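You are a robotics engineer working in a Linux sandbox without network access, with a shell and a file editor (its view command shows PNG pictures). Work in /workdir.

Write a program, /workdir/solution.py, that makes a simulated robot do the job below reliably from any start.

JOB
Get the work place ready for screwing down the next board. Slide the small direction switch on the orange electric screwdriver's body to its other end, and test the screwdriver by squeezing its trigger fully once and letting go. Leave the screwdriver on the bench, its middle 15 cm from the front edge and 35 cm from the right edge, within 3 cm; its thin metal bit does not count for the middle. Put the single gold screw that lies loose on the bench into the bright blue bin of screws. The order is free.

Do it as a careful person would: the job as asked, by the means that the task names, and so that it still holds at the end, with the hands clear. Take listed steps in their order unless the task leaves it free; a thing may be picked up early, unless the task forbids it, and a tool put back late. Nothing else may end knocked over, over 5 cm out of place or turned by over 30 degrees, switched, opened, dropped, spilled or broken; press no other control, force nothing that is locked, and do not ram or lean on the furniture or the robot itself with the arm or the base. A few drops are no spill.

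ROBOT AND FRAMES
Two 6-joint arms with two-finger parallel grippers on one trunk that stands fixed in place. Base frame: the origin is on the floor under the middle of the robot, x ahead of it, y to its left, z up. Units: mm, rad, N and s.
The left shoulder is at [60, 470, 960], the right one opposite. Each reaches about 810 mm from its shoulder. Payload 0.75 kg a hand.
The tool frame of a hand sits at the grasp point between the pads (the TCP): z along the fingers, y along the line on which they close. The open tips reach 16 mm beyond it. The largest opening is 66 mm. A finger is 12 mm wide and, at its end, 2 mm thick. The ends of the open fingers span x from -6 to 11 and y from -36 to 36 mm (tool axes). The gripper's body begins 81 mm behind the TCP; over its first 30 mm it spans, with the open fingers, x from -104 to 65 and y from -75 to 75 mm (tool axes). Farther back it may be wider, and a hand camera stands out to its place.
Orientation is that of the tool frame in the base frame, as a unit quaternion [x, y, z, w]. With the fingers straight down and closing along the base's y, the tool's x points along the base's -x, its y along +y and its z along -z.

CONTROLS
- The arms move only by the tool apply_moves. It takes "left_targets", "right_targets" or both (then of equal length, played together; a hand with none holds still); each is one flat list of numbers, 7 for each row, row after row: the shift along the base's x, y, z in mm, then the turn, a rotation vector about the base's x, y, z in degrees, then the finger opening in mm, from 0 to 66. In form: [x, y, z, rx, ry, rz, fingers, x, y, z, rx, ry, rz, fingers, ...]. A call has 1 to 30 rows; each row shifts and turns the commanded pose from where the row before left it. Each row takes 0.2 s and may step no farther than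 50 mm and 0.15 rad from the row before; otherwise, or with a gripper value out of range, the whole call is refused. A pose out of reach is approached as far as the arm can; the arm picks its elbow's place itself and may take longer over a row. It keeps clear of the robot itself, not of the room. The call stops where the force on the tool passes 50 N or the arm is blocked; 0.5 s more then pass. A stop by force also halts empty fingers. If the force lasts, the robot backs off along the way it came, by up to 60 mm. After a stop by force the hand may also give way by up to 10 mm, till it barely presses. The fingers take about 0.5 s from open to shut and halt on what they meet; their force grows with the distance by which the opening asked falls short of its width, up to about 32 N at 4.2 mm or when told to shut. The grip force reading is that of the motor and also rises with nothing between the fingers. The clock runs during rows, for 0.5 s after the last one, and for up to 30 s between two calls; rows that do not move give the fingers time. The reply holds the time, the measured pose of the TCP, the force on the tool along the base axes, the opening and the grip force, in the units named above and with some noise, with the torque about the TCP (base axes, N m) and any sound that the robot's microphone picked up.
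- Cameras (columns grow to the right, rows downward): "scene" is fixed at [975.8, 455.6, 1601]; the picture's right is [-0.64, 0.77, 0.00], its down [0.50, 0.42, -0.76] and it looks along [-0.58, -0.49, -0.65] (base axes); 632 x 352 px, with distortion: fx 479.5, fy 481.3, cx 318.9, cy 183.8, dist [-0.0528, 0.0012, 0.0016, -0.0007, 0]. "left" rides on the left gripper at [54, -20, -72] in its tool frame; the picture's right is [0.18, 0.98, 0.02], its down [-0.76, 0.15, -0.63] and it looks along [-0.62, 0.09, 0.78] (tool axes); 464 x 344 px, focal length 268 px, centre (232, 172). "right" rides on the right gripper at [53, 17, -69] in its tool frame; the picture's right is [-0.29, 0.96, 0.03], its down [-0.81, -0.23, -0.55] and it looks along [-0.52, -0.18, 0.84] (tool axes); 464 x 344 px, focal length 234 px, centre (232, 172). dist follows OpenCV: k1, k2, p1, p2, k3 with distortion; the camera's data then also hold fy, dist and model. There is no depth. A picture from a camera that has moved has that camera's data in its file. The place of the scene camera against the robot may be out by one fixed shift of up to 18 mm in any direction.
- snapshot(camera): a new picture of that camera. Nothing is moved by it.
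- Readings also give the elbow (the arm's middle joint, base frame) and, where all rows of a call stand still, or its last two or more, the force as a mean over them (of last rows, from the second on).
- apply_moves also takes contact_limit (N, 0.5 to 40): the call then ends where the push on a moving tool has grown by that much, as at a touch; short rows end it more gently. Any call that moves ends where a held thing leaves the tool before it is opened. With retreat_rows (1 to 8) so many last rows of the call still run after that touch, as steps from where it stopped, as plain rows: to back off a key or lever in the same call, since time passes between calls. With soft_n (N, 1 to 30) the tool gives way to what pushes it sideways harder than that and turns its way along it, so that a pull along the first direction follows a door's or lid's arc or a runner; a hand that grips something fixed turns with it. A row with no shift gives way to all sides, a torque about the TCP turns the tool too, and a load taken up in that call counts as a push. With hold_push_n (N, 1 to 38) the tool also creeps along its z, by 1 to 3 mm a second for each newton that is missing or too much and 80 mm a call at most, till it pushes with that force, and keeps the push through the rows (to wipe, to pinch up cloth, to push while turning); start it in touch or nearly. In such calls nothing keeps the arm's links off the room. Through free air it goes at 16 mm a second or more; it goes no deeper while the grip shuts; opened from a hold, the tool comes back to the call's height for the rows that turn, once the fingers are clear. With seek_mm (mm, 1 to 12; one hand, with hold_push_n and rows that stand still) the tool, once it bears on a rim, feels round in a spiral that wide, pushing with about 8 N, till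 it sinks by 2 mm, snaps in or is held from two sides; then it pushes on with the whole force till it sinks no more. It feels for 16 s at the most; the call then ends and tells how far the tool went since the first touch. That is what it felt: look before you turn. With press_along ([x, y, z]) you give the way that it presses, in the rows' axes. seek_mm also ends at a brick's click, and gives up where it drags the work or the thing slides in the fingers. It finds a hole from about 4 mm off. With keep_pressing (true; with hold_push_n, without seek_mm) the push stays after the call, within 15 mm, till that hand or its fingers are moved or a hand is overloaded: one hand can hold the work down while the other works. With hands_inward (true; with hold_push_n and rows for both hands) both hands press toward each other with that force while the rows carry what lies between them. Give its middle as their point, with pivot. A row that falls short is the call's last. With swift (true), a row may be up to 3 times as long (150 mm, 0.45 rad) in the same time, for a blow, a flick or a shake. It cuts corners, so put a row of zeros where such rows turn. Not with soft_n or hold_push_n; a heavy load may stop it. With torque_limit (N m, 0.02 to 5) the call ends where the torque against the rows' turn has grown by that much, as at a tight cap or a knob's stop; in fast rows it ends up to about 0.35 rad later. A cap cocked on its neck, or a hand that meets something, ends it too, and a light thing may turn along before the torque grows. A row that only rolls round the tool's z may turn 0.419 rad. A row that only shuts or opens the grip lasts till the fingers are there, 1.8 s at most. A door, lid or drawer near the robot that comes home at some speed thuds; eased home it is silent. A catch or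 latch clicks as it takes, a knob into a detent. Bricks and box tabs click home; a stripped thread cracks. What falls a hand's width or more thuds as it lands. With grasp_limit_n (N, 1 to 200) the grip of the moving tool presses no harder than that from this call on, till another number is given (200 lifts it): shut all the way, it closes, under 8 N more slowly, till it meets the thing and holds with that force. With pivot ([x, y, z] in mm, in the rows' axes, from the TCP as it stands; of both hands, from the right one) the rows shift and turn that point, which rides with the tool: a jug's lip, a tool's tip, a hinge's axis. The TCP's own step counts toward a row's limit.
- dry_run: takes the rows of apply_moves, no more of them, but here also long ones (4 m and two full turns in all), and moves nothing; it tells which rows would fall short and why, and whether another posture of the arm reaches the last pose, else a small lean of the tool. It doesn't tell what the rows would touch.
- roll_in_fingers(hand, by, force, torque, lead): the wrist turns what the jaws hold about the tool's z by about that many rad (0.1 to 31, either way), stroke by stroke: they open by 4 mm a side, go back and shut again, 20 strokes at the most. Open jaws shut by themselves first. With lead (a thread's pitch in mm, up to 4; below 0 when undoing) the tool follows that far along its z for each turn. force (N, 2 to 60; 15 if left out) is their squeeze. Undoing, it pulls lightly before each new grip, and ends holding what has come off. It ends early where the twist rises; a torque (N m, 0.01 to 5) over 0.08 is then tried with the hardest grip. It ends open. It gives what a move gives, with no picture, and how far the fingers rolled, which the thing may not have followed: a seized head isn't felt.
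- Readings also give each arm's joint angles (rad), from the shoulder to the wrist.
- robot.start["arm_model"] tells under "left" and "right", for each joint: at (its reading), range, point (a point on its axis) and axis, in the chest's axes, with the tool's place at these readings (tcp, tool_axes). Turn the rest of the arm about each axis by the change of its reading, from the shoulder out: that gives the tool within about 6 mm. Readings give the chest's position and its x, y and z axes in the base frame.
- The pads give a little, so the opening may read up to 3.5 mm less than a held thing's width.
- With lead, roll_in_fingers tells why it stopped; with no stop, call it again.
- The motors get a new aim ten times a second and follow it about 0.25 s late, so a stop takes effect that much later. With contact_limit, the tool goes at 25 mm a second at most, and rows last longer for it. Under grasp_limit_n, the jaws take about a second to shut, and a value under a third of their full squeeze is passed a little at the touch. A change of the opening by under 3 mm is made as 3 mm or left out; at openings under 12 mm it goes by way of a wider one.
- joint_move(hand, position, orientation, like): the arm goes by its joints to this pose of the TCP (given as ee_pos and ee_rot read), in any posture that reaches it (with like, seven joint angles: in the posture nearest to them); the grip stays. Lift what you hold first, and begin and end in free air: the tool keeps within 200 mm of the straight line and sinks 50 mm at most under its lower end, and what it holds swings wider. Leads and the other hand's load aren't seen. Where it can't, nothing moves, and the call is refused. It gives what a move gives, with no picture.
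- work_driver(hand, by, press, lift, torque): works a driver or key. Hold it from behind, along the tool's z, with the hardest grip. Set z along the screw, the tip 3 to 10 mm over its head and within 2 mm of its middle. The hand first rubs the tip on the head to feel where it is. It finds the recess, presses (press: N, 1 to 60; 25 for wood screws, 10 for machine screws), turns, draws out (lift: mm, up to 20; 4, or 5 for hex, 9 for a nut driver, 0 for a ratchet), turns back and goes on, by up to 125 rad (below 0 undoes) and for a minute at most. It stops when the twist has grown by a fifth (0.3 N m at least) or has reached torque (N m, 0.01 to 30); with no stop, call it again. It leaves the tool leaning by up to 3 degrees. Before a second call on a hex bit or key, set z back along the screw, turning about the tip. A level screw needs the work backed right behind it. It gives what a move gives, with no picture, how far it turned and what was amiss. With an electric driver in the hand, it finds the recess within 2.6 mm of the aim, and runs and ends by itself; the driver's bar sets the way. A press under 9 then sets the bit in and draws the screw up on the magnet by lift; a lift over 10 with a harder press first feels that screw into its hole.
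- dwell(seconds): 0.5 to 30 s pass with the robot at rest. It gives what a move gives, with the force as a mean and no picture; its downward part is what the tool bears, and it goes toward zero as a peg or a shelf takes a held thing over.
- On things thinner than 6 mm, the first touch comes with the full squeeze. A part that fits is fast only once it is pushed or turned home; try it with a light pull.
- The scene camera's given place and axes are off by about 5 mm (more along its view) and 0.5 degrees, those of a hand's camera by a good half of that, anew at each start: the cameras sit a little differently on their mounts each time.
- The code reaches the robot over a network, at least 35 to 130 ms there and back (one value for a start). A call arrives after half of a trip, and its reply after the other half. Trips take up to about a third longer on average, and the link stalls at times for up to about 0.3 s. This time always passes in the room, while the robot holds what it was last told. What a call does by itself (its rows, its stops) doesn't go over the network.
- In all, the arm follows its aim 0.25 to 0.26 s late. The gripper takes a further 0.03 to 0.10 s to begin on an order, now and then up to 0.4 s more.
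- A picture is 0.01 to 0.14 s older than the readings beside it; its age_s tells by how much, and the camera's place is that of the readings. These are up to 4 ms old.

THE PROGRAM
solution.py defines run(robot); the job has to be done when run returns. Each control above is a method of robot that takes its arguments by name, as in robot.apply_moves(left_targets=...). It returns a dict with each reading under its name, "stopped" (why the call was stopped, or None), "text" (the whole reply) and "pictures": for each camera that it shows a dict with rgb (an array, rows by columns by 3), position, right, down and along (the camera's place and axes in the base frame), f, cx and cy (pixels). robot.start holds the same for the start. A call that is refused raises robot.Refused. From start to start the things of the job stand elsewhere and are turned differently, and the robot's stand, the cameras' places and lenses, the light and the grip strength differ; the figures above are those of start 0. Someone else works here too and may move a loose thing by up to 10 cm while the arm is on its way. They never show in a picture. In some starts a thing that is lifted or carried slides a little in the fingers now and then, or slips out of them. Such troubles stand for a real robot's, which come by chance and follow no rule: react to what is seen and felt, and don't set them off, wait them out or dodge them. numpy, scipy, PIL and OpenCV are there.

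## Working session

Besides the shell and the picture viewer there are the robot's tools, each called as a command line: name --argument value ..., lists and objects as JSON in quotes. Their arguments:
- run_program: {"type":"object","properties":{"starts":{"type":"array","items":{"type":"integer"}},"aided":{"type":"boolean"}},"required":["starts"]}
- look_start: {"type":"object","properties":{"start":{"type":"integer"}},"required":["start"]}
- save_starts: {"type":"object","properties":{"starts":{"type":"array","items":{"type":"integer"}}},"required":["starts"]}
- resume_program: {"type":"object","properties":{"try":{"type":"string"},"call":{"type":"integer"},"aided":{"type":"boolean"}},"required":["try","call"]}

Start 0 reads:
clock: 0.0
left_ee_pos: [287.4, 38.5, 1054.7]
left_ee_rot: [0.002, 1.0, 0.005, -0.004]
left_force: [-0.2, -0.5, 0.9]
left_wrist_torque: [0.0, -0.05, 0.0]
left_opening: 66.1
left_grasp_force: 0.2
left_joint angles: [1.086, 0.503, 0.0, 0.866, 0.003, 1.787, 1.08]
left_elbow: [152.0, 296.1, 1194.0]
right_ee_pos: [308.9, -282.9, 1166.5]
right_ee_rot: [0.001, 1.0, -0.003, -0.003]
right_force: [-0.3, -0.1, 0.6]
right_wrist_torque: [0.02, 0.05, 0.01]
right_opening: 66.1
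right_grasp_force: 0.1
right_joint angles: [0.646, -0.094, 0.0, 1.318, -0.002, 1.927, 0.646]
right_elbow: [85.1, -451.2, 1264.1]
chest position: [-0.0, -0.0, 959.8]
chest axes: [[1.0, 0.0, 0.0], [0.0, 1.0, 0.0], [0.0, 0.0, 1.0]]
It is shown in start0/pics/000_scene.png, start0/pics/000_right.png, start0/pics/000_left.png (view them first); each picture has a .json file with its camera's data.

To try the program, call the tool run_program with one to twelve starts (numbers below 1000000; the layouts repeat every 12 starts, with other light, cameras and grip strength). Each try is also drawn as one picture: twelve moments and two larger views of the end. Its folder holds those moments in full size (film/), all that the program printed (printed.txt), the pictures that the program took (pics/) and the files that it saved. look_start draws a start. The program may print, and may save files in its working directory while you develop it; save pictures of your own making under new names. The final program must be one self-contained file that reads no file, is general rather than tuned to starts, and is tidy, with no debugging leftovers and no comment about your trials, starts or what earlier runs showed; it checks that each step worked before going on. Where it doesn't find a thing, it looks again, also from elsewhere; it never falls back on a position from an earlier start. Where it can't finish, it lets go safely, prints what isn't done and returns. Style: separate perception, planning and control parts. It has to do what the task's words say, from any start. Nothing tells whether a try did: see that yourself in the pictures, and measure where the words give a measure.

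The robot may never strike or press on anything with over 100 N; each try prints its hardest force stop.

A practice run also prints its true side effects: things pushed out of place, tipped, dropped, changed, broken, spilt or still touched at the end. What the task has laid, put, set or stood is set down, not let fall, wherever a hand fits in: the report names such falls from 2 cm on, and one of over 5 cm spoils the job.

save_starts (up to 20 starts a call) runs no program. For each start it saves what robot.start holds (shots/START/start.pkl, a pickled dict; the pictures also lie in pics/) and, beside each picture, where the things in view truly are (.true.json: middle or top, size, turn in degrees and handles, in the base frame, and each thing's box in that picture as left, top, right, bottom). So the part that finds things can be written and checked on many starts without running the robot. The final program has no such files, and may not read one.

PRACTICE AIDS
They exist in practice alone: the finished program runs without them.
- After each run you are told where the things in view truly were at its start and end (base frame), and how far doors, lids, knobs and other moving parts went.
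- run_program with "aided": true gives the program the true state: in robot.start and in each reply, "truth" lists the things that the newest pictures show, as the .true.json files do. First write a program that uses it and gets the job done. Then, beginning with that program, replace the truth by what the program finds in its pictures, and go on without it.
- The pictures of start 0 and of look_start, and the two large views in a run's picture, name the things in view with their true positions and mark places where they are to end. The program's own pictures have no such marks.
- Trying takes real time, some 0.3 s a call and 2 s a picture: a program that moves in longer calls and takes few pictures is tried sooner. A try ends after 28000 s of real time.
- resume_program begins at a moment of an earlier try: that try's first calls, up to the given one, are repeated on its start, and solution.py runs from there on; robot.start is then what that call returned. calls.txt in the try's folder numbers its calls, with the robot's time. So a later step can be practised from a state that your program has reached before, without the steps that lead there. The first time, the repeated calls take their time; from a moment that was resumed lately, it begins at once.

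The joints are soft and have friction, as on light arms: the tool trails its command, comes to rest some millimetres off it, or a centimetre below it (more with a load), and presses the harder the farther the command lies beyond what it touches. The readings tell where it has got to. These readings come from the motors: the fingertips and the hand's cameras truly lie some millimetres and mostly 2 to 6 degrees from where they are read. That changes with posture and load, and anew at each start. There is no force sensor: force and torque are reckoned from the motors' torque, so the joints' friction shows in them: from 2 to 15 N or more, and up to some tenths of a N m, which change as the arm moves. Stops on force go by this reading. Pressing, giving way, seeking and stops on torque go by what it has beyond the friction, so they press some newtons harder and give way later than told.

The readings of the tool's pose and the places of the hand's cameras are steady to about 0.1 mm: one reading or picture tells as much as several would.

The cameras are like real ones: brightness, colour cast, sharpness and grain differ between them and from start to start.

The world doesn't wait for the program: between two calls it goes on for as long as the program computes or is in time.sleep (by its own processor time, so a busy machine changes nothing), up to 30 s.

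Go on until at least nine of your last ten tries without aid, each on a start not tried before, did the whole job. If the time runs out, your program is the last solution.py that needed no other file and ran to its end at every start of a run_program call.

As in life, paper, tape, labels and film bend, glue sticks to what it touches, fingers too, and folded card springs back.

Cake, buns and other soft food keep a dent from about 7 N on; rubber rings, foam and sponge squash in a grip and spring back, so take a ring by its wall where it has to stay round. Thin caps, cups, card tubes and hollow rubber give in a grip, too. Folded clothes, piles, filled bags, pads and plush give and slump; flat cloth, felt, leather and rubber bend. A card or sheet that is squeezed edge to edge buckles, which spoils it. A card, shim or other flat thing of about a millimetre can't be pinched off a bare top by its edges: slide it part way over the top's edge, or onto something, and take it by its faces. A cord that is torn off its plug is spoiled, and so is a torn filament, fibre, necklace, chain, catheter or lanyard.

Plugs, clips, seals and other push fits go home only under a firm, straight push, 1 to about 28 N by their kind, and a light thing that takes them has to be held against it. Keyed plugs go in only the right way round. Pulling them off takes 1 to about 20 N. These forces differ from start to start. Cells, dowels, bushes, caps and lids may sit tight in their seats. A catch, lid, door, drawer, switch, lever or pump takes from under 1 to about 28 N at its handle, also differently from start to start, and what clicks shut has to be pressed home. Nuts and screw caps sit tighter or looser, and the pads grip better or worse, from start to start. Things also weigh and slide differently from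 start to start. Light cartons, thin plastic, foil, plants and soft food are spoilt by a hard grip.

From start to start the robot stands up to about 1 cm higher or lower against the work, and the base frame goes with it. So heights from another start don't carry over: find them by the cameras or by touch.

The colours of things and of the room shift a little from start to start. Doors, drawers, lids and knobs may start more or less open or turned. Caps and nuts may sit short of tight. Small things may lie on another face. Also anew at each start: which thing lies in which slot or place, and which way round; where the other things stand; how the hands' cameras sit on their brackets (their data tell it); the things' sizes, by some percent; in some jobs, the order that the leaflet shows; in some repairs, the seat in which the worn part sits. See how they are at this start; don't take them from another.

```bash
cd /workdir; ls -laR . | head -50; cat start0/pics/*.json; nproc; python3 -c "import cv2, scipy, numpy; print(cv2.__version__, scipy.__version__, numpy.__version__)"
```

```text
.:
total 16
drwxr-xr-x  4 agent agent 4096 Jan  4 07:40 .
drwxr-xr-x 22 root  root  4096 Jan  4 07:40 ..
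drwxr-xr-x  2 agent agent 4096 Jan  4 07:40 pics
drwxr-xr-x  3 agent agent 4096 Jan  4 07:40 start0

./pics:
total 8
drwxr-xr-x 2 agent agent 4096 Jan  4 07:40 .
drwxr-xr-x 4 agent agent 4096 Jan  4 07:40 ..

./start0:
total 12
drwxr-xr-x 3 agent agent 4096 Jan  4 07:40 .
drwxr-xr-x 4 agent agent 4096 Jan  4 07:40 ..
drwxr-xr-x 2 agent agent 4096 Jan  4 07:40 pics

./start0/pics:
total 784
drwxr-xr-x 2 agent agent   4096 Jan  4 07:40 .
drwxr-xr-x 3 agent agent   4096 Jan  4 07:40 ..
-rw-r--r-- 1 agent agent    196 Jan  1  1970 000_left.json
-rw-r--r-- 1 agent agent 248106 Jan  1  1970 000_left.png
-rw-r--r-- 1 agent agent    199 Jan  1  1970 000_right.json
-rw-r--r-- 1 agent agent 246418 Jan  1  1970 000_right.png
-rw-r--r-- 1 agent agent    273 Jan  1  1970 000_scene.json
-rw-r--r-- 1 agent agent 278818 Jan  1  1970 000_scene.png
{"position": [234.3, 17.7, 1127.1], "right": [-0.1711, 0.9852, -0.0081], "down": [0.7695, 0.1388, 0.6234], "along": [0.6153, 0.1005, -0.7818], "f": 268.3, "cx": 232.0, "cy": 172.0, "age_s": 0.045}{"position": [256.9, -266.0, 1235.7], "right": [0.2943, 0.9549, -0.0377], "down": [0.8081, -0.2276, 0.5434], "along": [0.5103, -0.1904, -0.8387], "f": 234.4, "cx": 232.0, "cy": 172.0, "age_s": 0.032}{"position": [975.8, 455.6, 1601.0], "right": [-0.6416, 0.767, 0.0], "down": [0.4989, 0.4173, -0.7596], "along": [-0.5826, -0.4874, -0.6504], "f": 479.5, "cx": 318.9, "cy": 183.8, "fy": 481.3, "dist": [-0.0528, 0.0012, 0.0016, -0.0007, 0], "model": "radial", "age_s": 0.08}2
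4.12.0 1.16.1 2.3.5
```

View /workdir/start0/pics/000_scene.png

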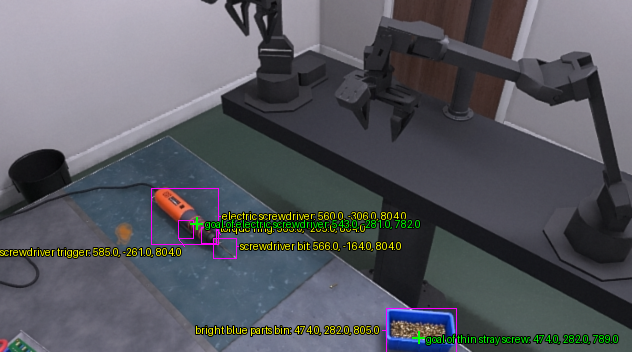

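View /workdir/start0/pics/000_right.png

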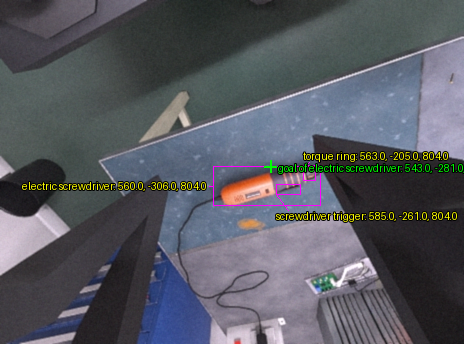

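View /workdir/start0/pics/000_left.png

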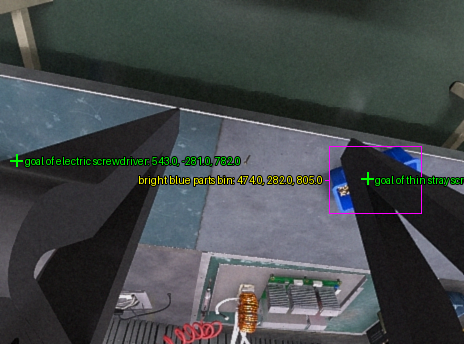

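save_starts --starts '[0,1,2,3,4,5,6,7,8,9,10,11,12,13,14,15,16,17,18,19]'

```text
shots/0: start.pkl, pics/000_scene.true.json, pics/000_right.true.json, pics/000_left.true.json
shots/1: start.pkl, pics/000_scene.true.json, pics/000_right.true.json, pics/000_left.true.json
shots/2: start.pkl, pics/000_scene.true.json, pics/000_right.true.json, pics/000_left.true.json
shots/3: start.pkl, pics/000_scene.true.json, pics/000_right.true.json, pics/000_left.true.json
shots/4: start.pkl, pics/000_scene.true.json, pics/000_right.true.json, pics/000_left.true.json
shots/5: start.pkl, pics/000_scene.true.json, pics/000_right.true.json, pics/000_left.true.json
shots/6: start.pkl, pics/000_scene.true.json, pics/000_right.true.json, pics/000_left.true.json
shots/7: start.pkl, pics/000_scene.true.json, pics/000_right.true.json, pics/000_left.true.json
shots/8: start.pkl, pics/000_scene.true.json, pics/000_right.true.json, pics/000_left.true.json
shots/9: start.pkl, pics/000_scene.true.json, pics/000_right.true.json, pics/000_left.true.json
shots/10: start.pkl, pics/000_scene.true.json, pics/000_right.true.json, pics/000_left.true.json
shots/11: start.pkl, pics/000_scene.true.json, pics/000_right.true.json, pics/000_left.true.json
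shots/12: start.pkl, pics/000_scene.true.json, pics/000_right.true.json, pics/000_left.true.json
shots/13: start.pkl, pics/000_scene.true.json, pics/000_right.true.json, pics/000_left.true.json
shots/14: start.pkl, pics/000_scene.true.json, pics/000_right.true.json, pics/000_left.true.json
shots/15: start.pkl, pics/000_scene.true.json, pics/000_right.true.json, pics/000_left.true.json
shots/16: start.pkl, pics/000_scene.true.json, pics/000_right.true.json, pics/000_left.true.json
shots/17: start.pkl, pics/000_scene.true.json, pics/000_right.true.json, pics/000_left.true.json
shots/18: start.pkl, pics/000_scene.true.json, pics/000_right.true.json, pics/000_left.true.json
shots/19: start.pkl, pics/000_scene.true.json, pics/000_right.true.json, pics/000_left.true.json
```

look_start --start 1

```text
clock: 0.0
left_ee_pos: [395.2, 469.5, 1036.0]
left_ee_rot: [-0.001, 1.0, 0.0, -0.005]
left_force: [0.6, 0.5, 0.3]
left_wrist_torque: [-0.02, 0.08, 0.0]
left_opening: 66.0
left_grasp_force: 0.0
left_joint angles: [0.002, -0.07, 0.0, 1.731, 0.0, 1.489, 0.002]
left_elbow: [99.1, 469.9, 1263.0]
right_ee_pos: [322.7, -439.3, 1136.3]
right_ee_rot: [-0.001, 1.0, -0.002, -0.004]
right_force: [0.5, 0.2, 0.1]
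right_wrist_torque: [0.01, 0.05, 0.01]
right_opening: 66.0
right_grasp_force: 0.1
right_joint angles: [0.119, -0.278, 0.0, 1.607, -0.002, 1.82, 0.115]
right_elbow: [34.9, -473.0, 1265.0]
chest position: [-0.0, -0.0, 960.0]
chest axes: [[1.0, 0.0, 0.0], [0.0, 1.0, 0.0], [0.0, 0.0, 1.0]]
pictures: runs/002_start1/pics/000_scene.png, runs/002_start1/pics/000_right.png, runs/002_start1/pics/000_left.png
```

```bash
cd /workdir; ls shots/0/pics; for c in scene right left; do cat shots/0/pics/000_$c.true.json; echo; done; python3 -c "
import pickle
d=pickle.load(open('shots/0/start.pkl','rb'))
for k,v in d.items():
    if k!='pictures': print(k,repr(v))
for k,v in d['pictures'].items():
    print(k,{a:(b if a!='rgb' else b.shape) for a,b in v.items()})
"
```

```text
000_left.json
000_left.png
000_left.true.json
000_right.json
000_right.png
000_right.true.json
000_scene.json
000_scene.png
000_scene.true.json
{"time_s": 0.0, "things": [{"name": "screwdriver trigger", "centre": [585.0, -261.0, 804.0], "handles": [[588.0, -244.0, 804.0]], "moves": "turns", "axis": [0.0, 0.0, 1.0], "pivot": [582.0, -287.0, 804.0], "now": -0.0, "shut_open": [0.0, 6.0], "box": [178, 220, 193, 238]}, {"name": "electric screwdriver", "centre": [560.0, -306.0, 804.0], "size": [240.0, 50.0, 44.0], "yaw": -93.0, "tilt": 0, "foot_top_z": [782.0, 826.0], "box": [151, 188, 218, 244]}, {"name": "teal mat", "top": [542.0, -291.0, 782.0], "size": [580.0, 260.0], "yaw": -93.0}, {"name": "bright blue parts bin", "centre": [474.0, 282.0, 805.0], "size": [118.0, 60.0, 46.0], "yaw": -55.0, "tilt": 0, "foot_top_z": [782.0, 828.0], "box": [386, 308, 456, 355]}, {"name": "screwdriver bit", "centre": [566.0, -164.0, 804.0], "moves": "turns", "axis": [0.06, 1.0, 0.0], "pivot": [565.0, -170.0, 804.0], "now": -0.0, "shut_open":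 [0.0, 360.0], "box": [213, 238, 236, 258]}, {"name": "torque ring", "centre": [563.0, -205.0, 804.0], "handles": [[563.0, -205.0, 804.0]], "moves": "turns", "axis": [-0.06, -1.0, 0.0], "pivot": [563.0, -205.0, 804.0], "now": -0.0, "shut_open": [-60.0, 60.0], "box": [201, 227, 216, 243]}]}
{"time_s": 0.0, "things": [{"name": "screwdriver trigger", "centre": [585.0, -261.0, 804.0], "handles": [[588.0, -244.0, 804.0]], "moves": "turns", "axis": [0.0, 0.0, 1.0], "pivot": [582.0, -287.0, 804.0], "now": -0.0, "shut_open": [0.0, 6.0], "box": [276, 184, 300, 194]}, {"name": "electric screwdriver", "centre": [560.0, -306.0, 804.0], "size": [240.0, 50.0, 44.0], "yaw": -93.0, "tilt": 0, "foot_top_z": [782.0, 826.0], "box": [213, 166, 320, 205]}, {"name": "teal mat", "top": [542.0, -291.0, 782.0], "size": [580.0, 260.0], "yaw": -93.0}, {"name": "bright blue parts bin", "centre": [474.0, 282.0, 805.0], "size": [118.0, 60.0, 46.0], "yaw": -55.0, "tilt": 0, "foot_top_z": [782.0, 828.0]}, {"name": "screwdriver bit", "centre": [566.0, -164.0, 804.0], "moves": "turns", "axis": [0.06, 1.0, 0.0], "pivot": [565.0, -170.0, 804.0], "now": -0.0, "shut_open": [0.0, 360.0]}, {"name": "torque ring", "centre": [563.0, -205.0, 804.0], "handles": [[563.0, -205.0, 804.0]], "moves": "turns", "axis": [-0.06, -1.0, 0.0], "pivot": [563.0, -205.0, 804.0], "now": -0.0, "shut_open": [-60.0, 60.0], "box": [303, 165, 315, 180]}]}
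{"time_s": 0.0, "things": [{"name": "screwdriver trigger", "centre": [585.0, -261.0, 804.0], "handles": [[588.0, -244.0, 804.0]], "moves": "turns", "axis": [0.0, 0.0, 1.0], "pivot": [582.0, -287.0, 804.0], "now": -0.0, "shut_open": [0.0, 6.0]}, {"name": "electric screwdriver", "centre": [560.0, -306.0, 804.0], "size": [240.0, 50.0, 44.0], "yaw": -93.0, "tilt": 0, "foot_top_z": [782.0, 826.0]}, {"name": "teal mat", "top": [542.0, -291.0, 782.0], "size": [580.0, 260.0], "yaw": -93.0}, {"name": "bright blue parts bin", "centre": [474.0, 282.0, 805.0], "size": [118.0, 60.0, 46.0], "yaw": -55.0, "tilt": 0, "foot_top_z": [782.0, 828.0], "box": [329, 146, 421, 213]}, {"name": "screwdriver bit", "centre": [566.0, -164.0, 804.0], "moves": "turns", "axis": [0.06, 1.0, 0.0], "pivot": [565.0, -170.0, 804.0], "now": -0.0, "shut_open": [0.0, 360.0]}, {"name": "torque ring", "centre": [563.0, -205.0, 804.0], "handles": [[563.0, -205.0, 804.0]], "moves": "turns", "axis": [-0.06, -1.0, 0.0], "pivot": [563.0, -205.0, 804.0], "now": -0.0, "shut_open": [-60.0, 60.0]}]}
stopped None
text 'clock: 0.0\nleft_ee_pos: [287.4, 38.5, 1054.7]\nleft_ee_rot: [0.002, 1.0, 0.005, -0.004]\nleft_force: [-0.2, -0.5, 0.9]\nleft_wrist_torque: [0.0, -0.05, 0.0]\nleft_opening: 66.1\nleft_grasp_force: 0.2\nleft_joint angles: [1.086, 0.503, 0.0, 0.866, 0.003, 1.787, 1.08]\nleft_elbow: [152.0, 296.1, 1194.0]\nright_ee_pos: [308.9, -282.9, 1166.5]\nright_ee_rot: [0.001, 1.0, -0.003, -0.003]\nright_force: [-0.3, -0.1, 0.6]\nright_wrist_torque: [0.02, 0.05, 0.01]\nright_opening: 66.1\nright_grasp_force: 0.1\nright_joint angles: [0.646, -0.094, 0.0, 1.318, -0.002, 1.927, 0.646]\nright_elbow: [85.1, -451.2, 1264.1]\nchest position: [-0.0, -0.0, 959.8]\nchest axes: [[1.0, 0.0, 0.0], [0.0, 1.0, 0.0], [0.0, 0.0, 1.0]]'
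clock 0.0
left_ee_pos [287.4, 38.5, 1054.7]
left_ee_rot [0.002, 1.0, 0.005, -0.004]
left_force [-0.2, -0.5, 0.9]
left_wrist_torque [0.0, -0.05, 0.0]
left_opening 66.1
left_grasp_force 0.2
left_joint angles [1.086, 0.503, 0.0, 0.866, 0.003, 1.787, 1.08]
left_elbow [152.0, 296.1, 1194.0]
right_ee_pos [308.9, -282.9, 1166.5]
right_ee_rot [0.001, 1.0, -0.003, -0.003]
right_force [-0.3, -0.1, 0.6]
right_wrist_torque [0.02, 0.05, 0.01]
right_opening 66.1
right_grasp_force 0.1
right_joint angles [0.646, -0.094, 0.0, 1.318, -0.002, 1.927, 0.646]
right_elbow [85.1, -451.2, 1264.1]
chest position [-0.0, -0.0, 959.8]
chest axes [[1.0, 0.0, 0.0], [0.0, 1.0, 0.0], [0.0, 0.0, 1.0]]
arm_model {'left': {'at': [1.0849, 0.50248, 0.0, 0.86621, 0.00314, 1.78722, 1.08106], 'range': [[-3.05433, 3.05433], [-1.81514, 1.22173], [0.0, 0.0], [0.03491, 3.10669], [-3.05433, 3.05433], [-1.8326, 2.19911], [-3.05433, 3.05433]], 'point': [[60.0, 470.0, -48.1], [60.0, 470.0, 0.0], [60.0, 470.0, 0.0], [151.8, 296.1, 234.2], [243.3, 122.8, 274.4], [289.1, 36.2, 294.4], [288.1, 37.4, 189.7]], 'axis': [[0.0, 0.0, -1.0], [0.8843, 0.467, 0.0], [0.0, 0.0, 0.0], [0.8843, 0.467, 0.0], [-0.4575, 0.8663, -0.2007], [0.8845, 0.4664, -0.003], [0.0094, -0.0113, 0.9999]], 'slides': [False, False, False, False, False, False, False], 'tcp': [287.3, 38.5, 94.7], 'tool_axes': [[-1.0, 0.0036, 0.0086], [0.0037, 0.9999, 0.0113], [-0.0086, 0.0113, -0.9999]]}, 'right': {'at': [0.64507, -0.09425, 0.0, 1.3179, -0.00105, 1.92615, 0.6449], 'range': [[-3.05433, 3.05433], [-1.81514, 1.22173], [0.0, 0.0], [0.03491, 3.10669], [-3.05433, 3.05433], [-1.8326, 2.19911], [-3.05433, 3.05433]], 'point': [[60.0, -470.0, -48.0], [60.0, -470.0, 0.0], [60.0, -470.0, 0.0], [84.8, -451.3, 304.3], [235.1, -338.2, 372.3], [310.3, -281.7, 406.3], [309.6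, -282.3, 301.6]], 'axis': [[0.0, 0.0, 1.0], [-0.6013, 0.7991, 0.0], [0.0, 0.0, 0.0], [-0.6013, 0.7991, 0.0], [0.7514, 0.5654, 0.3401], [-0.601, 0.7993, -0.0009], [-0.006, -0.0057, -1.0]], 'slides': [False, False, False, False, False, False, False], 'tcp': [309.1, -282.8, 206.6], 'tool_axes': [[-1.0, 0.001, 0.0052], [0.001, 1.0, -0.0057], [-0.0052, -0.0057, -1.0]]}}
scene {'position': array([ 975.8,  455.6, 1601. ]), 'right': array([-0.6416,  0.767 ,  0.    ]), 'down': array([ 0.4989,  0.4173, -0.7596]), 'along': array([-0.5826, -0.4874, -0.6504]), 'f': 479.5, 'cx': 318.9, 'cy': 183.8, 'fy': 481.3, 'dist': array([-0.0528,  0.0012,  0.0016, -0.0007,  0.    ]), 'model': 'radial', 'age_s': 0.08, 'rgb': (352, 632, 3)}
right {'position': array([ 256.9, -266. , 1235.7]), 'right': array([ 0.2943,  0.9549, -0.0377]), 'down': array([ 0.8081, -0.2276,  0.5434]), 'along': array([ 0.5103, -0.1904, -0.8387]), 'f': 234.4, 'cx': 232.0, 'cy': 172.0, 'age_s': 0.032, 'rgb': (344, 464, 3)}
left {'position': array([ 234.3,   17.7, 1127.1]), 'right': array([-0.1711,  0.9852, -0.0081]), 'down': array([0.7695, 0.1388, 0.6234]), 'along': array([ 0.6153,  0.1005, -0.7818]), 'f': 268.3, 'cx': 232.0, 'cy': 172.0, 'age_s': 0.045, 'rgb': (344, 464, 3)}
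```

View /workdir/runs/002_start1/pics/000_scene.png

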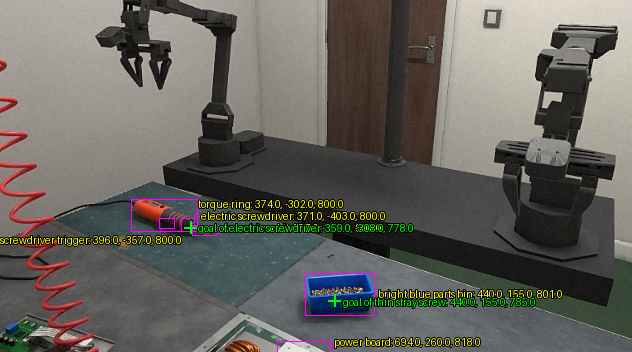

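```bash
cd /workdir; cat > tab.py <<'E'
import pickle,json,sys,numpy as np,cv2
for s in range(20):
    d=pickle.load(open(f'shots/{s}/start.pkl','rb'))
    th={}
    for c in ['scene','right','left']:
        for t in json.load(open(f'shots/{s}/pics/000_{c}.true.json'))['things']:
            th[t['name']]=t
    print('==',s,'L',d['left_ee_pos'],'R',d['right_ee_pos'],'cam',d['pictures']['scene']['position'],d['pictures']['scene']['f'],d['pictures']['left']['f'],d['pictures']['right']['f'], d['chest position'])
    for n,t in th.items():
        if n in('screwdriver bit','torque ring'): continue
        print('   ',n,{k:v for k,v in t.items() if k not in('name','box','moves')})
E
python3 tab.py
python3 - <<'E'
import pickle,numpy as np,cv2
for g in range(0,12,6):
    ims=[pickle.load(open(f'/workdir/shots/{s}/start.pkl','rb'))['pictures']['scene']['rgb'] for s in range(g,g+6)]
    im=np.vstack([np.hstack(ims[i:i+2]) for i in (0,2,4)])
    cv2.imwrite(f'/workdir/pics/scenes{g}.png',im[...,::-1])
E
```

```text
== 0 L [287.4, 38.5, 1054.7] R [308.9, -282.9, 1166.5] cam [ 975.8  455.6 1601. ] 479.5 268.3 234.4 [-0.0, -0.0, 959.8]
    screwdriver trigger {'centre': [585.0, -261.0, 804.0], 'handles': [[588.0, -244.0, 804.0]], 'axis': [0.0, 0.0, 1.0], 'pivot': [582.0, -287.0, 804.0], 'now': -0.0, 'shut_open': [0.0, 6.0]}
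    electric screwdriver {'centre': [560.0, -306.0, 804.0], 'size': [240.0, 50.0, 44.0], 'yaw': -93.0, 'tilt': 0, 'foot_top_z': [782.0, 826.0]}
    teal mat {'top': [542.0, -291.0, 782.0], 'size': [580.0, 260.0], 'yaw': -93.0}
    bright blue parts bin {'centre': [474.0, 282.0, 805.0], 'size': [118.0, 60.0, 46.0], 'yaw': -55.0, 'tilt': 0, 'foot_top_z': [782.0, 828.0]}
== 1 L [395.2, 469.5, 1036.0] R [322.7, -439.3, 1136.3] cam [1108.6  499.8 1359.2] 469.8 225.1 262.5 [-0.0, -0.0, 960.0]
    direction switch {'centre': [368.0, -399.0, 824.0], 'handles': [[368.0, -399.0, 827.0]], 'axis': [-0.06, -1.0, 0.0], 'now': 0.0, 'shut_open': [0.0, 9.0]}
    screwdriver trigger {'centre': [396.0, -357.0, 800.0], 'handles': [[399.0, -341.0, 800.0]], 'axis': [0.0, 0.0, 1.0], 'pivot': [393.0, -383.0, 800.0], 'now': -0.0, 'shut_open': [0.0, 6.0]}
    electric screwdriver {'centre': [371.0, -403.0, 800.0], 'size': [240.0, 50.0, 44.0], 'yaw': -94.0, 'tilt': 0, 'foot_top_z': [778.0, 822.0]}
    teal mat {'top': [358.0, -318.0, 778.0], 'size': [580.0, 260.0], 'yaw': -94.0}
    bright blue parts bin {'centre': [440.0, 155.0, 801.0], 'size': [118.0, 60.0, 46.0], 'yaw': 127.0, 'tilt': 0, 'foot_top_z': [778.0, 824.0]}
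    dark blue parts bin {'centre': [670.0, 643.0, 798.0], 'size': [115.0, 60.0, 40.0], 'yaw': -95.0, 'tilt': 0, 'foot_top_z': [778.0, 818.0]}
    power board {'centre': [694.0, 260.0, 818.0], 'size': [180.0, 156.0, 61.0], 'yaw': -91.0, 'tilt': 0, 'foot_top_z': [787.0, 848.0]}
== 2 L [287.5, 38.1, 1056.5] R [338.0, -246.6, 1083.7] cam [1072.5  581.7 1361.3] 444.3 275.0 223.3 [0.0, -0.1, 960.0]
    screwdriver trigger {'centre': [528.0, -270.0, 805.0], 'handles': [[531.0, -253.0, 805.0]], 'axis': [0.0, 0.0, 1.0], 'pivot': [525.0, -296.0, 805.0], 'now': -0.0, 'shut_open': [0.0, 6.0]}
    electric screwdriver {'centre': [502.0, -316.0, 805.0], 'size': [240.0, 50.0, 44.0], 'yaw': -94.0, 'tilt': 0, 'foot_top_z': [783.0, 827.0]}
    teal mat {'top': [487.0, -248.0, 783.0], 'size': [580.0, 260.0], 'yaw': -94.0}
    thin stray screw {'centre': [427.0, 128.0, 785.0], 'size': [6.0, 6.0, 17.0], 'yaw': -94.0, 'tilt': 85, 'foot_top_z': [781.0, 790.0]}
    bright blue parts bin {'centre': [538.0, 333.0, 806.0], 'size': [118.0, 60.0, 46.0], 'yaw': -75.0, 'tilt': 0, 'foot_top_z': [783.0, 829.0]}
== 3 L [288.5, 32.4, 1046.7] R [292.1, -199.9, 1138.0] cam [1025.2  663.2 1170.1] 477.7 274.3 255.3 [0.2, 0.0, 960.0]
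    screwdriver trigger {'centre': [607.0, -270.0, 796.0], 'handles': [[608.0, -253.0, 796.0]], 'axis': [0.0, 0.0, 1.0], 'pivot': [608.0, -296.0, 796.0], 'now': -0.0, 'shut_open': [0.0, 6.0]}
    electric screwdriver {'centre': [589.0, -318.0, 796.0], 'size': [240.0, 50.0, 44.0], 'yaw': -86.0, 'tilt': 0, 'foot_top_z': [774.0, 818.0]}
    teal mat {'top': [547.0, -245.0, 774.0], 'size': [580.0, 260.0], 'yaw': -86.0}
    bright blue parts bin {'centre': [590.0, 284.0, 797.0], 'size': [118.0, 60.0, 46.0], 'yaw': 74.0, 'tilt': 0, 'foot_top_z': [774.0, 820.0]}
== 4 L [282.4, 65.9, 1046.5] R [277.6, -220.7, 1127.5] cam [ 853.1  524.2 1574.1] 460.3 227.6 223.7 [-0.1, -0.0, 959.9]
    screwdriver trigger {'centre': [536.0, -203.0, 795.0], 'handles': [[538.0, -186.0, 795.0]], 'axis': [0.0, 0.0, 1.0], 'pivot': [535.0, -229.0, 795.0], 'now': -0.0, 'shut_open': [0.0, 6.0]}
    electric screwdriver {'centre': [515.0, -250.0, 795.0], 'size': [240.0, 50.0, 44.0], 'yaw': -89.0, 'tilt': 0, 'foot_top_z': [773.0, 817.0]}
    teal mat {'top': [497.0, -230.0, 773.0], 'size': [580.0, 260.0], 'yaw': -89.0}
    bright blue parts bin {'centre': [429.0, 285.0, 796.0], 'size': [118.0, 60.0, 46.0], 'yaw': -59.0, 'tilt': 0, 'foot_top_z': [773.0, 819.0]}
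== 5 L [289.6, 16.1, 1045.6] R [299.8, -292.1, 1178.2] cam [ 739.1  799.1 1237. ] 479.2 247.7 265.9 [-0.0, 0.0, 959.9]
    screwdriver trigger {'centre': [492.0, -274.0, 795.0], 'handles': [[492.0, -257.0, 795.0]], 'axis': [0.0, 0.0, 1.0], 'pivot': [493.0, -300.0, 795.0], 'now': -0.0, 'shut_open': [0.0, 6.0]}
    electric screwdriver {'centre': [474.0, -323.0, 795.0], 'size': [240.0, 50.0, 44.0], 'yaw': -85.0, 'tilt': 0, 'foot_top_z': [773.0, 817.0]}
    teal mat {'top': [421.0, -266.0, 773.0], 'size': [580.0, 260.0], 'yaw': -85.0}
    thin stray screw {'centre': [302.0, 96.0, 775.0], 'size': [6.0, 6.0, 17.0], 'yaw': -85.0, 'tilt': 85, 'foot_top_z': [771.0, 780.0]}
    bright blue parts bin {'centre': [297.0, 316.0, 796.0], 'size': [118.0, 60.0, 46.0], 'yaw': 40.0, 'tilt': 0, 'foot_top_z': [773.0, 819.0]}
== 6 L [277.6, 85.9, 1055.5] R [328.7, -131.9, 1055.2] cam [ 621.3  515.  1748.3] 400.3 269.2 248.8 [-0.1, -0.1, 960.0]
    direction switch {'centre': [428.0, -127.0, 828.0], 'handles': [[428.0, -127.0, 830.0]], 'axis': [0.02, -1.0, 0.0], 'now': 0.0, 'shut_open': [0.0, 9.0]}
    screwdriver trigger {'centre': [453.0, -83.0, 803.0], 'handles': [[454.0, -66.0, 803.0]], 'axis': [0.0, 0.0, 1.0], 'pivot': [452.0, -109.0, 803.0], 'now': -0.0, 'shut_open': [0.0, 6.0]}
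    electric screwdriver {'centre': [432.0, -131.0, 803.0], 'size': [240.0, 50.0, 44.0], 'yaw': -89.0, 'tilt': 0, 'foot_top_z': [781.0, 825.0]}
    teal mat {'top': [405.0, -196.0, 781.0], 'size': [580.0, 260.0], 'yaw': -89.0}
    thin stray screw {'centre': [311.0, 173.0, 784.0], 'size': [6.0, 6.0, 17.0], 'yaw': -89.0, 'tilt': 85, 'foot_top_z': [779.0, 789.0]}
    bright blue parts bin {'centre': [386.0, 379.0, 804.0], 'size': [118.0, 60.0, 46.0], 'yaw': -91.0, 'tilt': 0, 'foot_top_z': [781.0, 827.0]}
== 7 L [283.6, 64.4, 1082.1] R [336.6, -248.4, 1057.3] cam [1036.   146.4 1483.1] 469.8 277.4 240.9 [0.0, 0.0, 959.9]
    direction switch {'centre': [429.0, -135.0, 828.0], 'handles': [[429.0, -135.0, 831.0]], 'axis': [0.05, -1.0, 0.0], 'now': 0.0, 'shut_open': [0.0, 9.0]}
    screwdriver trigger {'centre': [452.0, -91.0, 804.0], 'handles': [[453.0, -74.0, 804.0]], 'axis': [0.0, 0.0, 1.0], 'pivot': [452.0, -117.0, 804.0], 'now': -0.0, 'shut_open': [0.0, 6.0]}
    electric screwdriver {'centre': [432.0, -139.0, 804.0], 'size': [240.0, 50.0, 44.0], 'yaw': -87.0, 'tilt': 0, 'foot_top_z': [782.0, 826.0]}
    teal mat {'top': [387.0, -236.0, 782.0], 'size': [580.0, 260.0], 'yaw': -87.0}
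    thin stray screw {'centre': [282.0, 131.0, 784.0], 'size': [6.0, 6.0, 17.0], 'yaw': -87.0, 'tilt': 85, 'foot_top_z': [779.0, 789.0]}
    bright blue parts bin {'centre': [309.0, 215.0, 805.0], 'size': [118.0, 60.0, 46.0], 'yaw': -142.0, 'tilt': 0, 'foot_top_z': [782.0, 828.0]}
== 8 L [274.1, 95.7, 1083.5] R [373.3, -265.9, 1076.1] cam [ 655.8  345.2 1713.3] 465.2 262.9 232.5 [0.0, 0.0, 959.9]
    direction switch {'centre': [443.0, -149.0, 819.0], 'handles': [[443.0, -149.0, 821.0]], 'axis': [0.04, -1.0, 0.0], 'now': 0.0, 'shut_open': [0.0, 9.0]}
    screwdriver trigger {'centre': [467.0, -105.0, 795.0], 'handles': [[468.0, -88.0, 795.0]], 'axis': [0.0, 0.0, 1.0], 'pivot': [466.0, -131.0, 795.0], 'now': -0.0, 'shut_open': [0.0, 6.0]}
    electric screwdriver {'centre': [446.0, -153.0, 795.0], 'size': [240.0, 50.0, 44.0], 'yaw': -88.0, 'tilt': 0, 'foot_top_z': [773.0, 817.0]}
    teal mat {'top': [400.0, -262.0, 773.0], 'size': [580.0, 260.0], 'yaw': -88.0}
    thin stray screw {'centre': [301.0, 106.0, 775.0], 'size': [6.0, 6.0, 17.0], 'yaw': -88.0, 'tilt': 85, 'foot_top_z': [770.0, 780.0]}
    bright blue parts bin {'centre': [299.0, 211.0, 796.0], 'size': [118.0, 60.0, 46.0], 'yaw': -104.0, 'tilt': 0, 'foot_top_z': [773.0, 819.0]}
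== 9 L [396.7, 470.2, 1121.6] R [335.1, -452.1, 1126.1] cam [ 915.4  618.6 1505.6] 479.2 234.1 240.5 [-0.1, -0.1, 960.0]
    direction switch {'centre': [440.0, -389.0, 817.0], 'handles': [[440.0, -389.0, 819.0]], 'axis': [-0.02, -1.0, 0.0], 'now': 0.0, 'shut_open': [0.0, 9.0]}
    screwdriver trigger {'centre': [466.0, -347.0, 792.0], 'handles': [[468.0, -330.0, 792.0]], 'axis': [0.0, 0.0, 1.0], 'pivot': [464.0, -373.0, 792.0], 'now': -0.0, 'shut_open': [0.0, 6.0]}
    electric screwdriver {'centre': [443.0, -393.0, 792.0], 'size': [240.0, 50.0, 44.0], 'yaw': -91.0, 'tilt': 0, 'foot_top_z': [770.0, 814.0]}
    teal mat {'top': [393.0, -307.0, 770.0], 'size': [580.0, 260.0], 'yaw': -91.0}
    bright blue parts bin {'centre': [456.0, 68.0, 793.0], 'size': [118.0, 60.0, 46.0], 'yaw': -33.0, 'tilt': 0, 'foot_top_z': [770.0, 816.0]}
== 10 L [288.2, 32.1, 1056.4] R [369.1, -308.6, 1091.8] cam [1159.4  188.4 1523.4] 465.2 244.8 266.8 [0.0, 0.1, 960.0]
    direction switch {'centre': [521.0, -293.0, 830.0], 'handles': [[521.0, -293.0, 832.0]], 'axis': [0.09, -1.0, 0.0], 'now': 0.0, 'shut_open': [0.0, 9.0]}
    screwdriver trigger {'centre': [542.0, -248.0, 805.0], 'handles': [[542.0, -231.0, 805.0]], 'axis': [0.0, 0.0, 1.0], 'pivot': [543.0, -274.0, 805.0], 'now': -0.0, 'shut_open': [0.0, 6.0]}
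    electric screwdriver {'centre': [524.0, -297.0, 805.0], 'size': [240.0, 50.0, 44.0], 'yaw': -85.0, 'tilt': 0, 'foot_top_z': [783.0, 828.0]}
    teal mat {'top': [481.0, -313.0, 784.0], 'size': [580.0, 260.0], 'yaw': -85.0}
    bright blue parts bin {'centre': [406.0, 242.0, 806.0], 'size': [118.0, 60.0, 46.0], 'yaw': -72.0, 'tilt': 0, 'foot_top_z': [783.0, 829.0]}
== 11 L [289.7, 20.1, 1053.8] R [330.3, -257.3, 1077.9] cam [ 542.4  872.5 1150.2] 453.5 266.0 240.1 [0.0, 0.1, 960.0]
    direction switch {'centre': [460.0, -301.0, 826.0], 'handles': [[460.0, -301.0, 829.0]], 'axis': [0.06, -1.0, 0.0], 'now': 0.0, 'shut_open': [0.0, 9.0]}
    screwdriver trigger {'centre': [482.0, -257.0, 802.0], 'handles': [[483.0, -240.0, 802.0]], 'axis': [0.0, 0.0, 1.0], 'pivot': [483.0, -283.0, 802.0], 'now': -0.0, 'shut_open': [0.0, 6.0]}
    electric screwdriver {'centre': [463.0, -305.0, 802.0], 'size': [240.0, 50.0, 44.0], 'yaw': -86.0, 'tilt': 0, 'foot_top_z': [780.0, 824.0]}
    teal mat {'top': [439.0, -205.0, 780.0], 'size': [580.0, 260.0], 'yaw': -86.0}
    thin stray screw {'centre': [329.0, 160.0, 783.0], 'size': [6.0, 6.0, 17.0], 'yaw': -86.0, 'tilt': 85, 'foot_top_z': [778.0, 787.0]}
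    bright blue parts bin {'centre': [383.0, 318.0, 803.0], 'size': [118.0, 60.0, 46.0], 'yaw': -92.0, 'tilt': 0, 'foot_top_z': [780.0, 826.0]}
== 12 L [288.5, 27.9, 1054.2] R [408.5, -311.8, 1057.0] cam [1041.3  661.9 1131.4] 479.2 259.8 264.4 [-0.2, 0.2, 960.0]
    direction switch {'centre': [557.0, -302.0, 828.0], 'handles': [[557.0, -302.0, 830.0]], 'axis': [-0.06, -1.0, 0.0], 'now': 0.0, 'shut_open': [0.0, 9.0]}
    screwdriver trigger {'centre': [585.0, -261.0, 804.0], 'handles': [[588.0, -244.0, 804.0]], 'axis': [0.0, 0.0, 1.0], 'pivot': [582.0, -287.0, 804.0], 'now': -0.0, 'shut_open': [0.0, 6.0]}
    electric screwdriver {'centre': [560.0, -306.0, 804.0], 'size': [240.0, 50.0, 44.0], 'yaw': -93.0, 'tilt': 0, 'foot_top_z': [782.0, 826.0]}
    teal mat {'top': [542.0, -291.0, 782.0], 'size': [580.0, 260.0], 'yaw': -94.0}
    bright blue parts bin {'centre': [474.0, 282.0, 805.0], 'size': [118.0, 60.0, 46.0], 'yaw': -55.0, 'tilt': 0, 'foot_top_z': [782.0, 828.0]}
== 13 L [395.3, 469.1, 1036.1] R [288.4, -303.7, 1154.2] cam [ 929.5  750.9 1183.6] 479.2 260.4 270.1 [0.0, -0.1, 960.1]
    direction switch {'centre': [368.0, -399.0, 824.0], 'handles': [[368.0, -399.0, 827.0]], 'axis': [-0.06, -1.0, 0.0], 'now': 0.0, 'shut_open': [0.0, 9.0]}
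    screwdriver trigger {'centre': [396.0, -358.0, 800.0], 'handles': [[399.0, -341.0, 800.0]], 'axis': [0.0, 0.0, 1.0], 'pivot': [393.0, -383.0, 800.0], 'now': -0.0, 'shut_open': [0.0, 6.0]}
    electric screwdriver {'centre': [371.0, -403.0, 800.0], 'size': [240.0, 50.0, 44.0], 'yaw': -94.0, 'tilt': 0, 'foot_top_z': [778.0, 822.0]}
    teal mat {'top': [358.0, -318.0, 778.0], 'size': [580.0, 260.0], 'yaw': -94.0}
    bright blue parts bin {'centre': [440.0, 155.0, 801.0], 'size': [118.0, 60.0, 46.0], 'yaw': 127.0, 'tilt': 0, 'foot_top_z': [778.0, 824.0]}
    dark blue parts bin {'centre': [670.0, 643.0, 798.0], 'size': [115.0, 60.0, 40.0], 'yaw': -95.0, 'tilt': 0, 'foot_top_z': [778.0, 818.0]}
    power board {'centre': [694.0, 260.0, 818.0], 'size': [180.0, 156.0, 61.0], 'yaw': -91.0, 'tilt': 0, 'foot_top_z': [787.0, 848.0]}
== 14 L [285.9, 47.2, 1056.4] R [314.1, -276.7, 1139.3] cam [1074.4  303.4 1637.8] 469.8 224.8 262.4 [0.1, -0.0, 959.9]
    screwdriver trigger {'centre': [528.0, -270.0, 805.0], 'handles': [[531.0, -254.0, 805.0]], 'axis': [0.0, 0.0, 1.0], 'pivot': [525.0, -296.0, 805.0], 'now': -0.0, 'shut_open': [0.0, 6.0]}
    electric screwdriver {'centre': [502.0, -316.0, 805.0], 'size': [240.0, 50.0, 44.0], 'yaw': -94.0, 'tilt': 0, 'foot_top_z': [783.0, 827.0]}
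    teal mat {'top': [487.0, -248.0, 783.0], 'size': [580.0, 260.0], 'yaw': -94.0}
    bright blue parts bin {'centre': [538.0, 332.0, 806.0], 'size': [118.0, 60.0, 46.0], 'yaw': -75.0, 'tilt': 0, 'foot_top_z': [783.0, 829.0]}
== 15 L [280.9, 72.6, 1047.5] R [296.3, -193.9, 1140.6] cam [ 987.5  673.3 1228.5] 432.6 224.6 252.5 [-0.2, 0.1, 960.1]
    screwdriver trigger {'centre': [607.0, -270.0, 796.0], 'handles': [[608.0, -253.0, 796.0]], 'axis': [0.0, 0.0, 1.0], 'pivot': [608.0, -296.0, 796.0], 'now': -0.0, 'shut_open': [0.0, 6.0]}
    electric screwdriver {'centre': [589.0, -318.0, 796.0], 'size': [240.0, 50.0, 44.0], 'yaw': -86.0, 'tilt': 0, 'foot_top_z': [774.0, 818.0]}
    teal mat {'top': [547.0, -245.0, 774.0], 'size': [580.0, 260.0], 'yaw': -86.0}
    bright blue parts bin {'centre': [590.0, 284.0, 797.0], 'size': [118.0, 60.0, 46.0], 'yaw': 74.0, 'tilt': 0, 'foot_top_z': [774.0, 820.0]}
== 16 L [277.2, 84.4, 1073.9] R [383.0, -235.8, 1047.1] cam [ 995.3  370.3 1588.4] 488.9 232.6 240.2 [0.1, 0.0, 960.1]
    direction switch {'centre': [512.0, -247.0, 819.0], 'handles': [[512.0, -247.0, 822.0]], 'axis': [0.02, -1.0, 0.0], 'now': 0.0, 'shut_open': [0.0, 9.0]}
    screwdriver trigger {'centre': [536.0, -203.0, 795.0], 'handles': [[538.0, -186.0, 795.0]], 'axis': [0.0, 0.0, 1.0], 'pivot': [535.0, -229.0, 795.0], 'now': -0.0, 'shut_open': [0.0, 6.0]}
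    electric screwdriver {'centre': [515.0, -250.0, 795.0], 'size': [240.0, 50.0, 44.0], 'yaw': -89.0, 'tilt': 0, 'foot_top_z': [773.0, 817.0]}
    teal mat {'top': [497.0, -230.0, 773.0], 'size': [580.0, 260.0], 'yaw': -89.0}
    bright blue parts bin {'centre': [429.0, 285.0, 796.0], 'size': [118.0, 60.0, 46.0], 'yaw': -59.0, 'tilt': 0, 'foot_top_z': [773.0, 819.0]}
== 17 L [290.0, 9.5, 1045.4] R [387.6, -299.4, 1048.3] cam [ 977.   403.3 1568.2] 493.8 260.2 272.2 [-0.0, 0.1, 959.9]
    direction switch {'centre': [470.0, -319.0, 819.0], 'handles': [[470.0, -319.0, 822.0]], 'axis': [0.09, -1.0, 0.0], 'now': 0.0, 'shut_open': [0.0, 9.0]}
    screwdriver trigger {'centre': [492.0, -274.0, 795.0], 'handles': [[492.0, -257.0, 795.0]], 'axis': [0.0, 0.0, 1.0], 'pivot': [493.0, -300.0, 795.0], 'now': -0.0, 'shut_open': [0.0, 6.0]}
    electric screwdriver {'centre': [474.0, -323.0, 795.0], 'size': [240.0, 50.0, 44.0], 'yaw': -85.0, 'tilt': 0, 'foot_top_z': [773.0, 817.0]}
    teal mat {'top': [421.0, -266.0, 773.0], 'size': [580.0, 260.0], 'yaw': -85.0}
    thin stray screw {'centre': [302.0, 96.0, 775.0], 'size': [6.0, 6.0, 17.0], 'yaw': -85.0, 'tilt': 85, 'foot_top_z': [771.0, 780.0]}
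    bright blue parts bin {'centre': [297.0, 316.0, 796.0], 'size': [118.0, 60.0, 46.0], 'yaw': 40.0, 'tilt': 0, 'foot_top_z': [773.0, 819.0]}
== 18 L [276.6, 88.5, 1055.6] R [315.5, -160.2, 1055.6] cam [ 944.7  537.5 1501.3] 469.8 246.4 245.4 [-0.1, -0.2, 959.9]
    direction switch {'centre': [428.0, -127.0, 828.0], 'handles': [[428.0, -127.0, 830.0]], 'axis': [0.02, -1.0, 0.0], 'now': 0.0, 'shut_open': [0.0, 9.0]}
    screwdriver trigger {'centre': [453.0, -83.0, 803.0], 'handles': [[454.0, -66.0, 803.0]], 'axis': [0.0, 0.0, 1.0], 'pivot': [452.0, -109.0, 803.0], 'now': -0.0, 'shut_open': [0.0, 6.0]}
    electric screwdriver {'centre': [432.0, -131.0, 803.0], 'size': [240.0, 50.0, 44.0], 'yaw': -89.0, 'tilt': 0, 'foot_top_z': [781.0, 825.0]}
    teal mat {'top': [405.0, -196.0, 781.0], 'size': [580.0, 260.0], 'yaw': -89.0}
    thin stray screw {'centre': [311.0, 173.0, 784.0], 'size': [6.0, 6.0, 17.0], 'yaw': -89.0, 'tilt': 85, 'foot_top_z': [779.0, 789.0]}
    bright blue parts bin {'centre': [386.0, 379.0, 804.0], 'size': [118.0, 60.0, 46.0], 'yaw': -91.0, 'tilt': 0, 'foot_top_z': [781.0, 827.0]}
== 19 L [273.5, 98.2, 1055.2] R [359.0, -215.0, 1056.3] cam [ 637.5  558.5 1516.7] 479.2 233.6 227.0 [-0.1, 0.0, 959.9]
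    direction switch {'centre': [429.0, -135.0, 828.0], 'handles': [[429.0, -135.0, 831.0]], 'axis': [0.05, -1.0, 0.0], 'now': 0.0, 'shut_open': [0.0, 9.0]}
    screwdriver trigger {'centre': [452.0, -91.0, 804.0], 'handles': [[453.0, -74.0, 804.0]], 'axis': [0.0, 0.0, 1.0], 'pivot': [452.0, -117.0, 804.0], 'now': -0.0, 'shut_open': [0.0, 6.0]}
    electric screwdriver {'centre': [432.0, -139.0, 804.0], 'size': [240.0, 50.0, 44.0], 'yaw': -87.0, 'tilt': 0, 'foot_top_z': [782.0, 826.0]}
    teal mat {'top': [387.0, -236.0, 782.0], 'size': [580.0, 260.0], 'yaw': -87.0}
    thin stray screw {'centre': [282.0, 131.0, 784.0], 'size': [6.0, 6.0, 17.0], 'yaw': -87.0, 'tilt': 85, 'foot_top_z': [779.0, 789.0]}
    bright blue parts bin {'centre': [309.0, 215.0, 805.0], 'size': [118.0, 60.0, 46.0], 'yaw': -142.0, 'tilt': 0, 'foot_top_z': [782.0, 828.0]}
```

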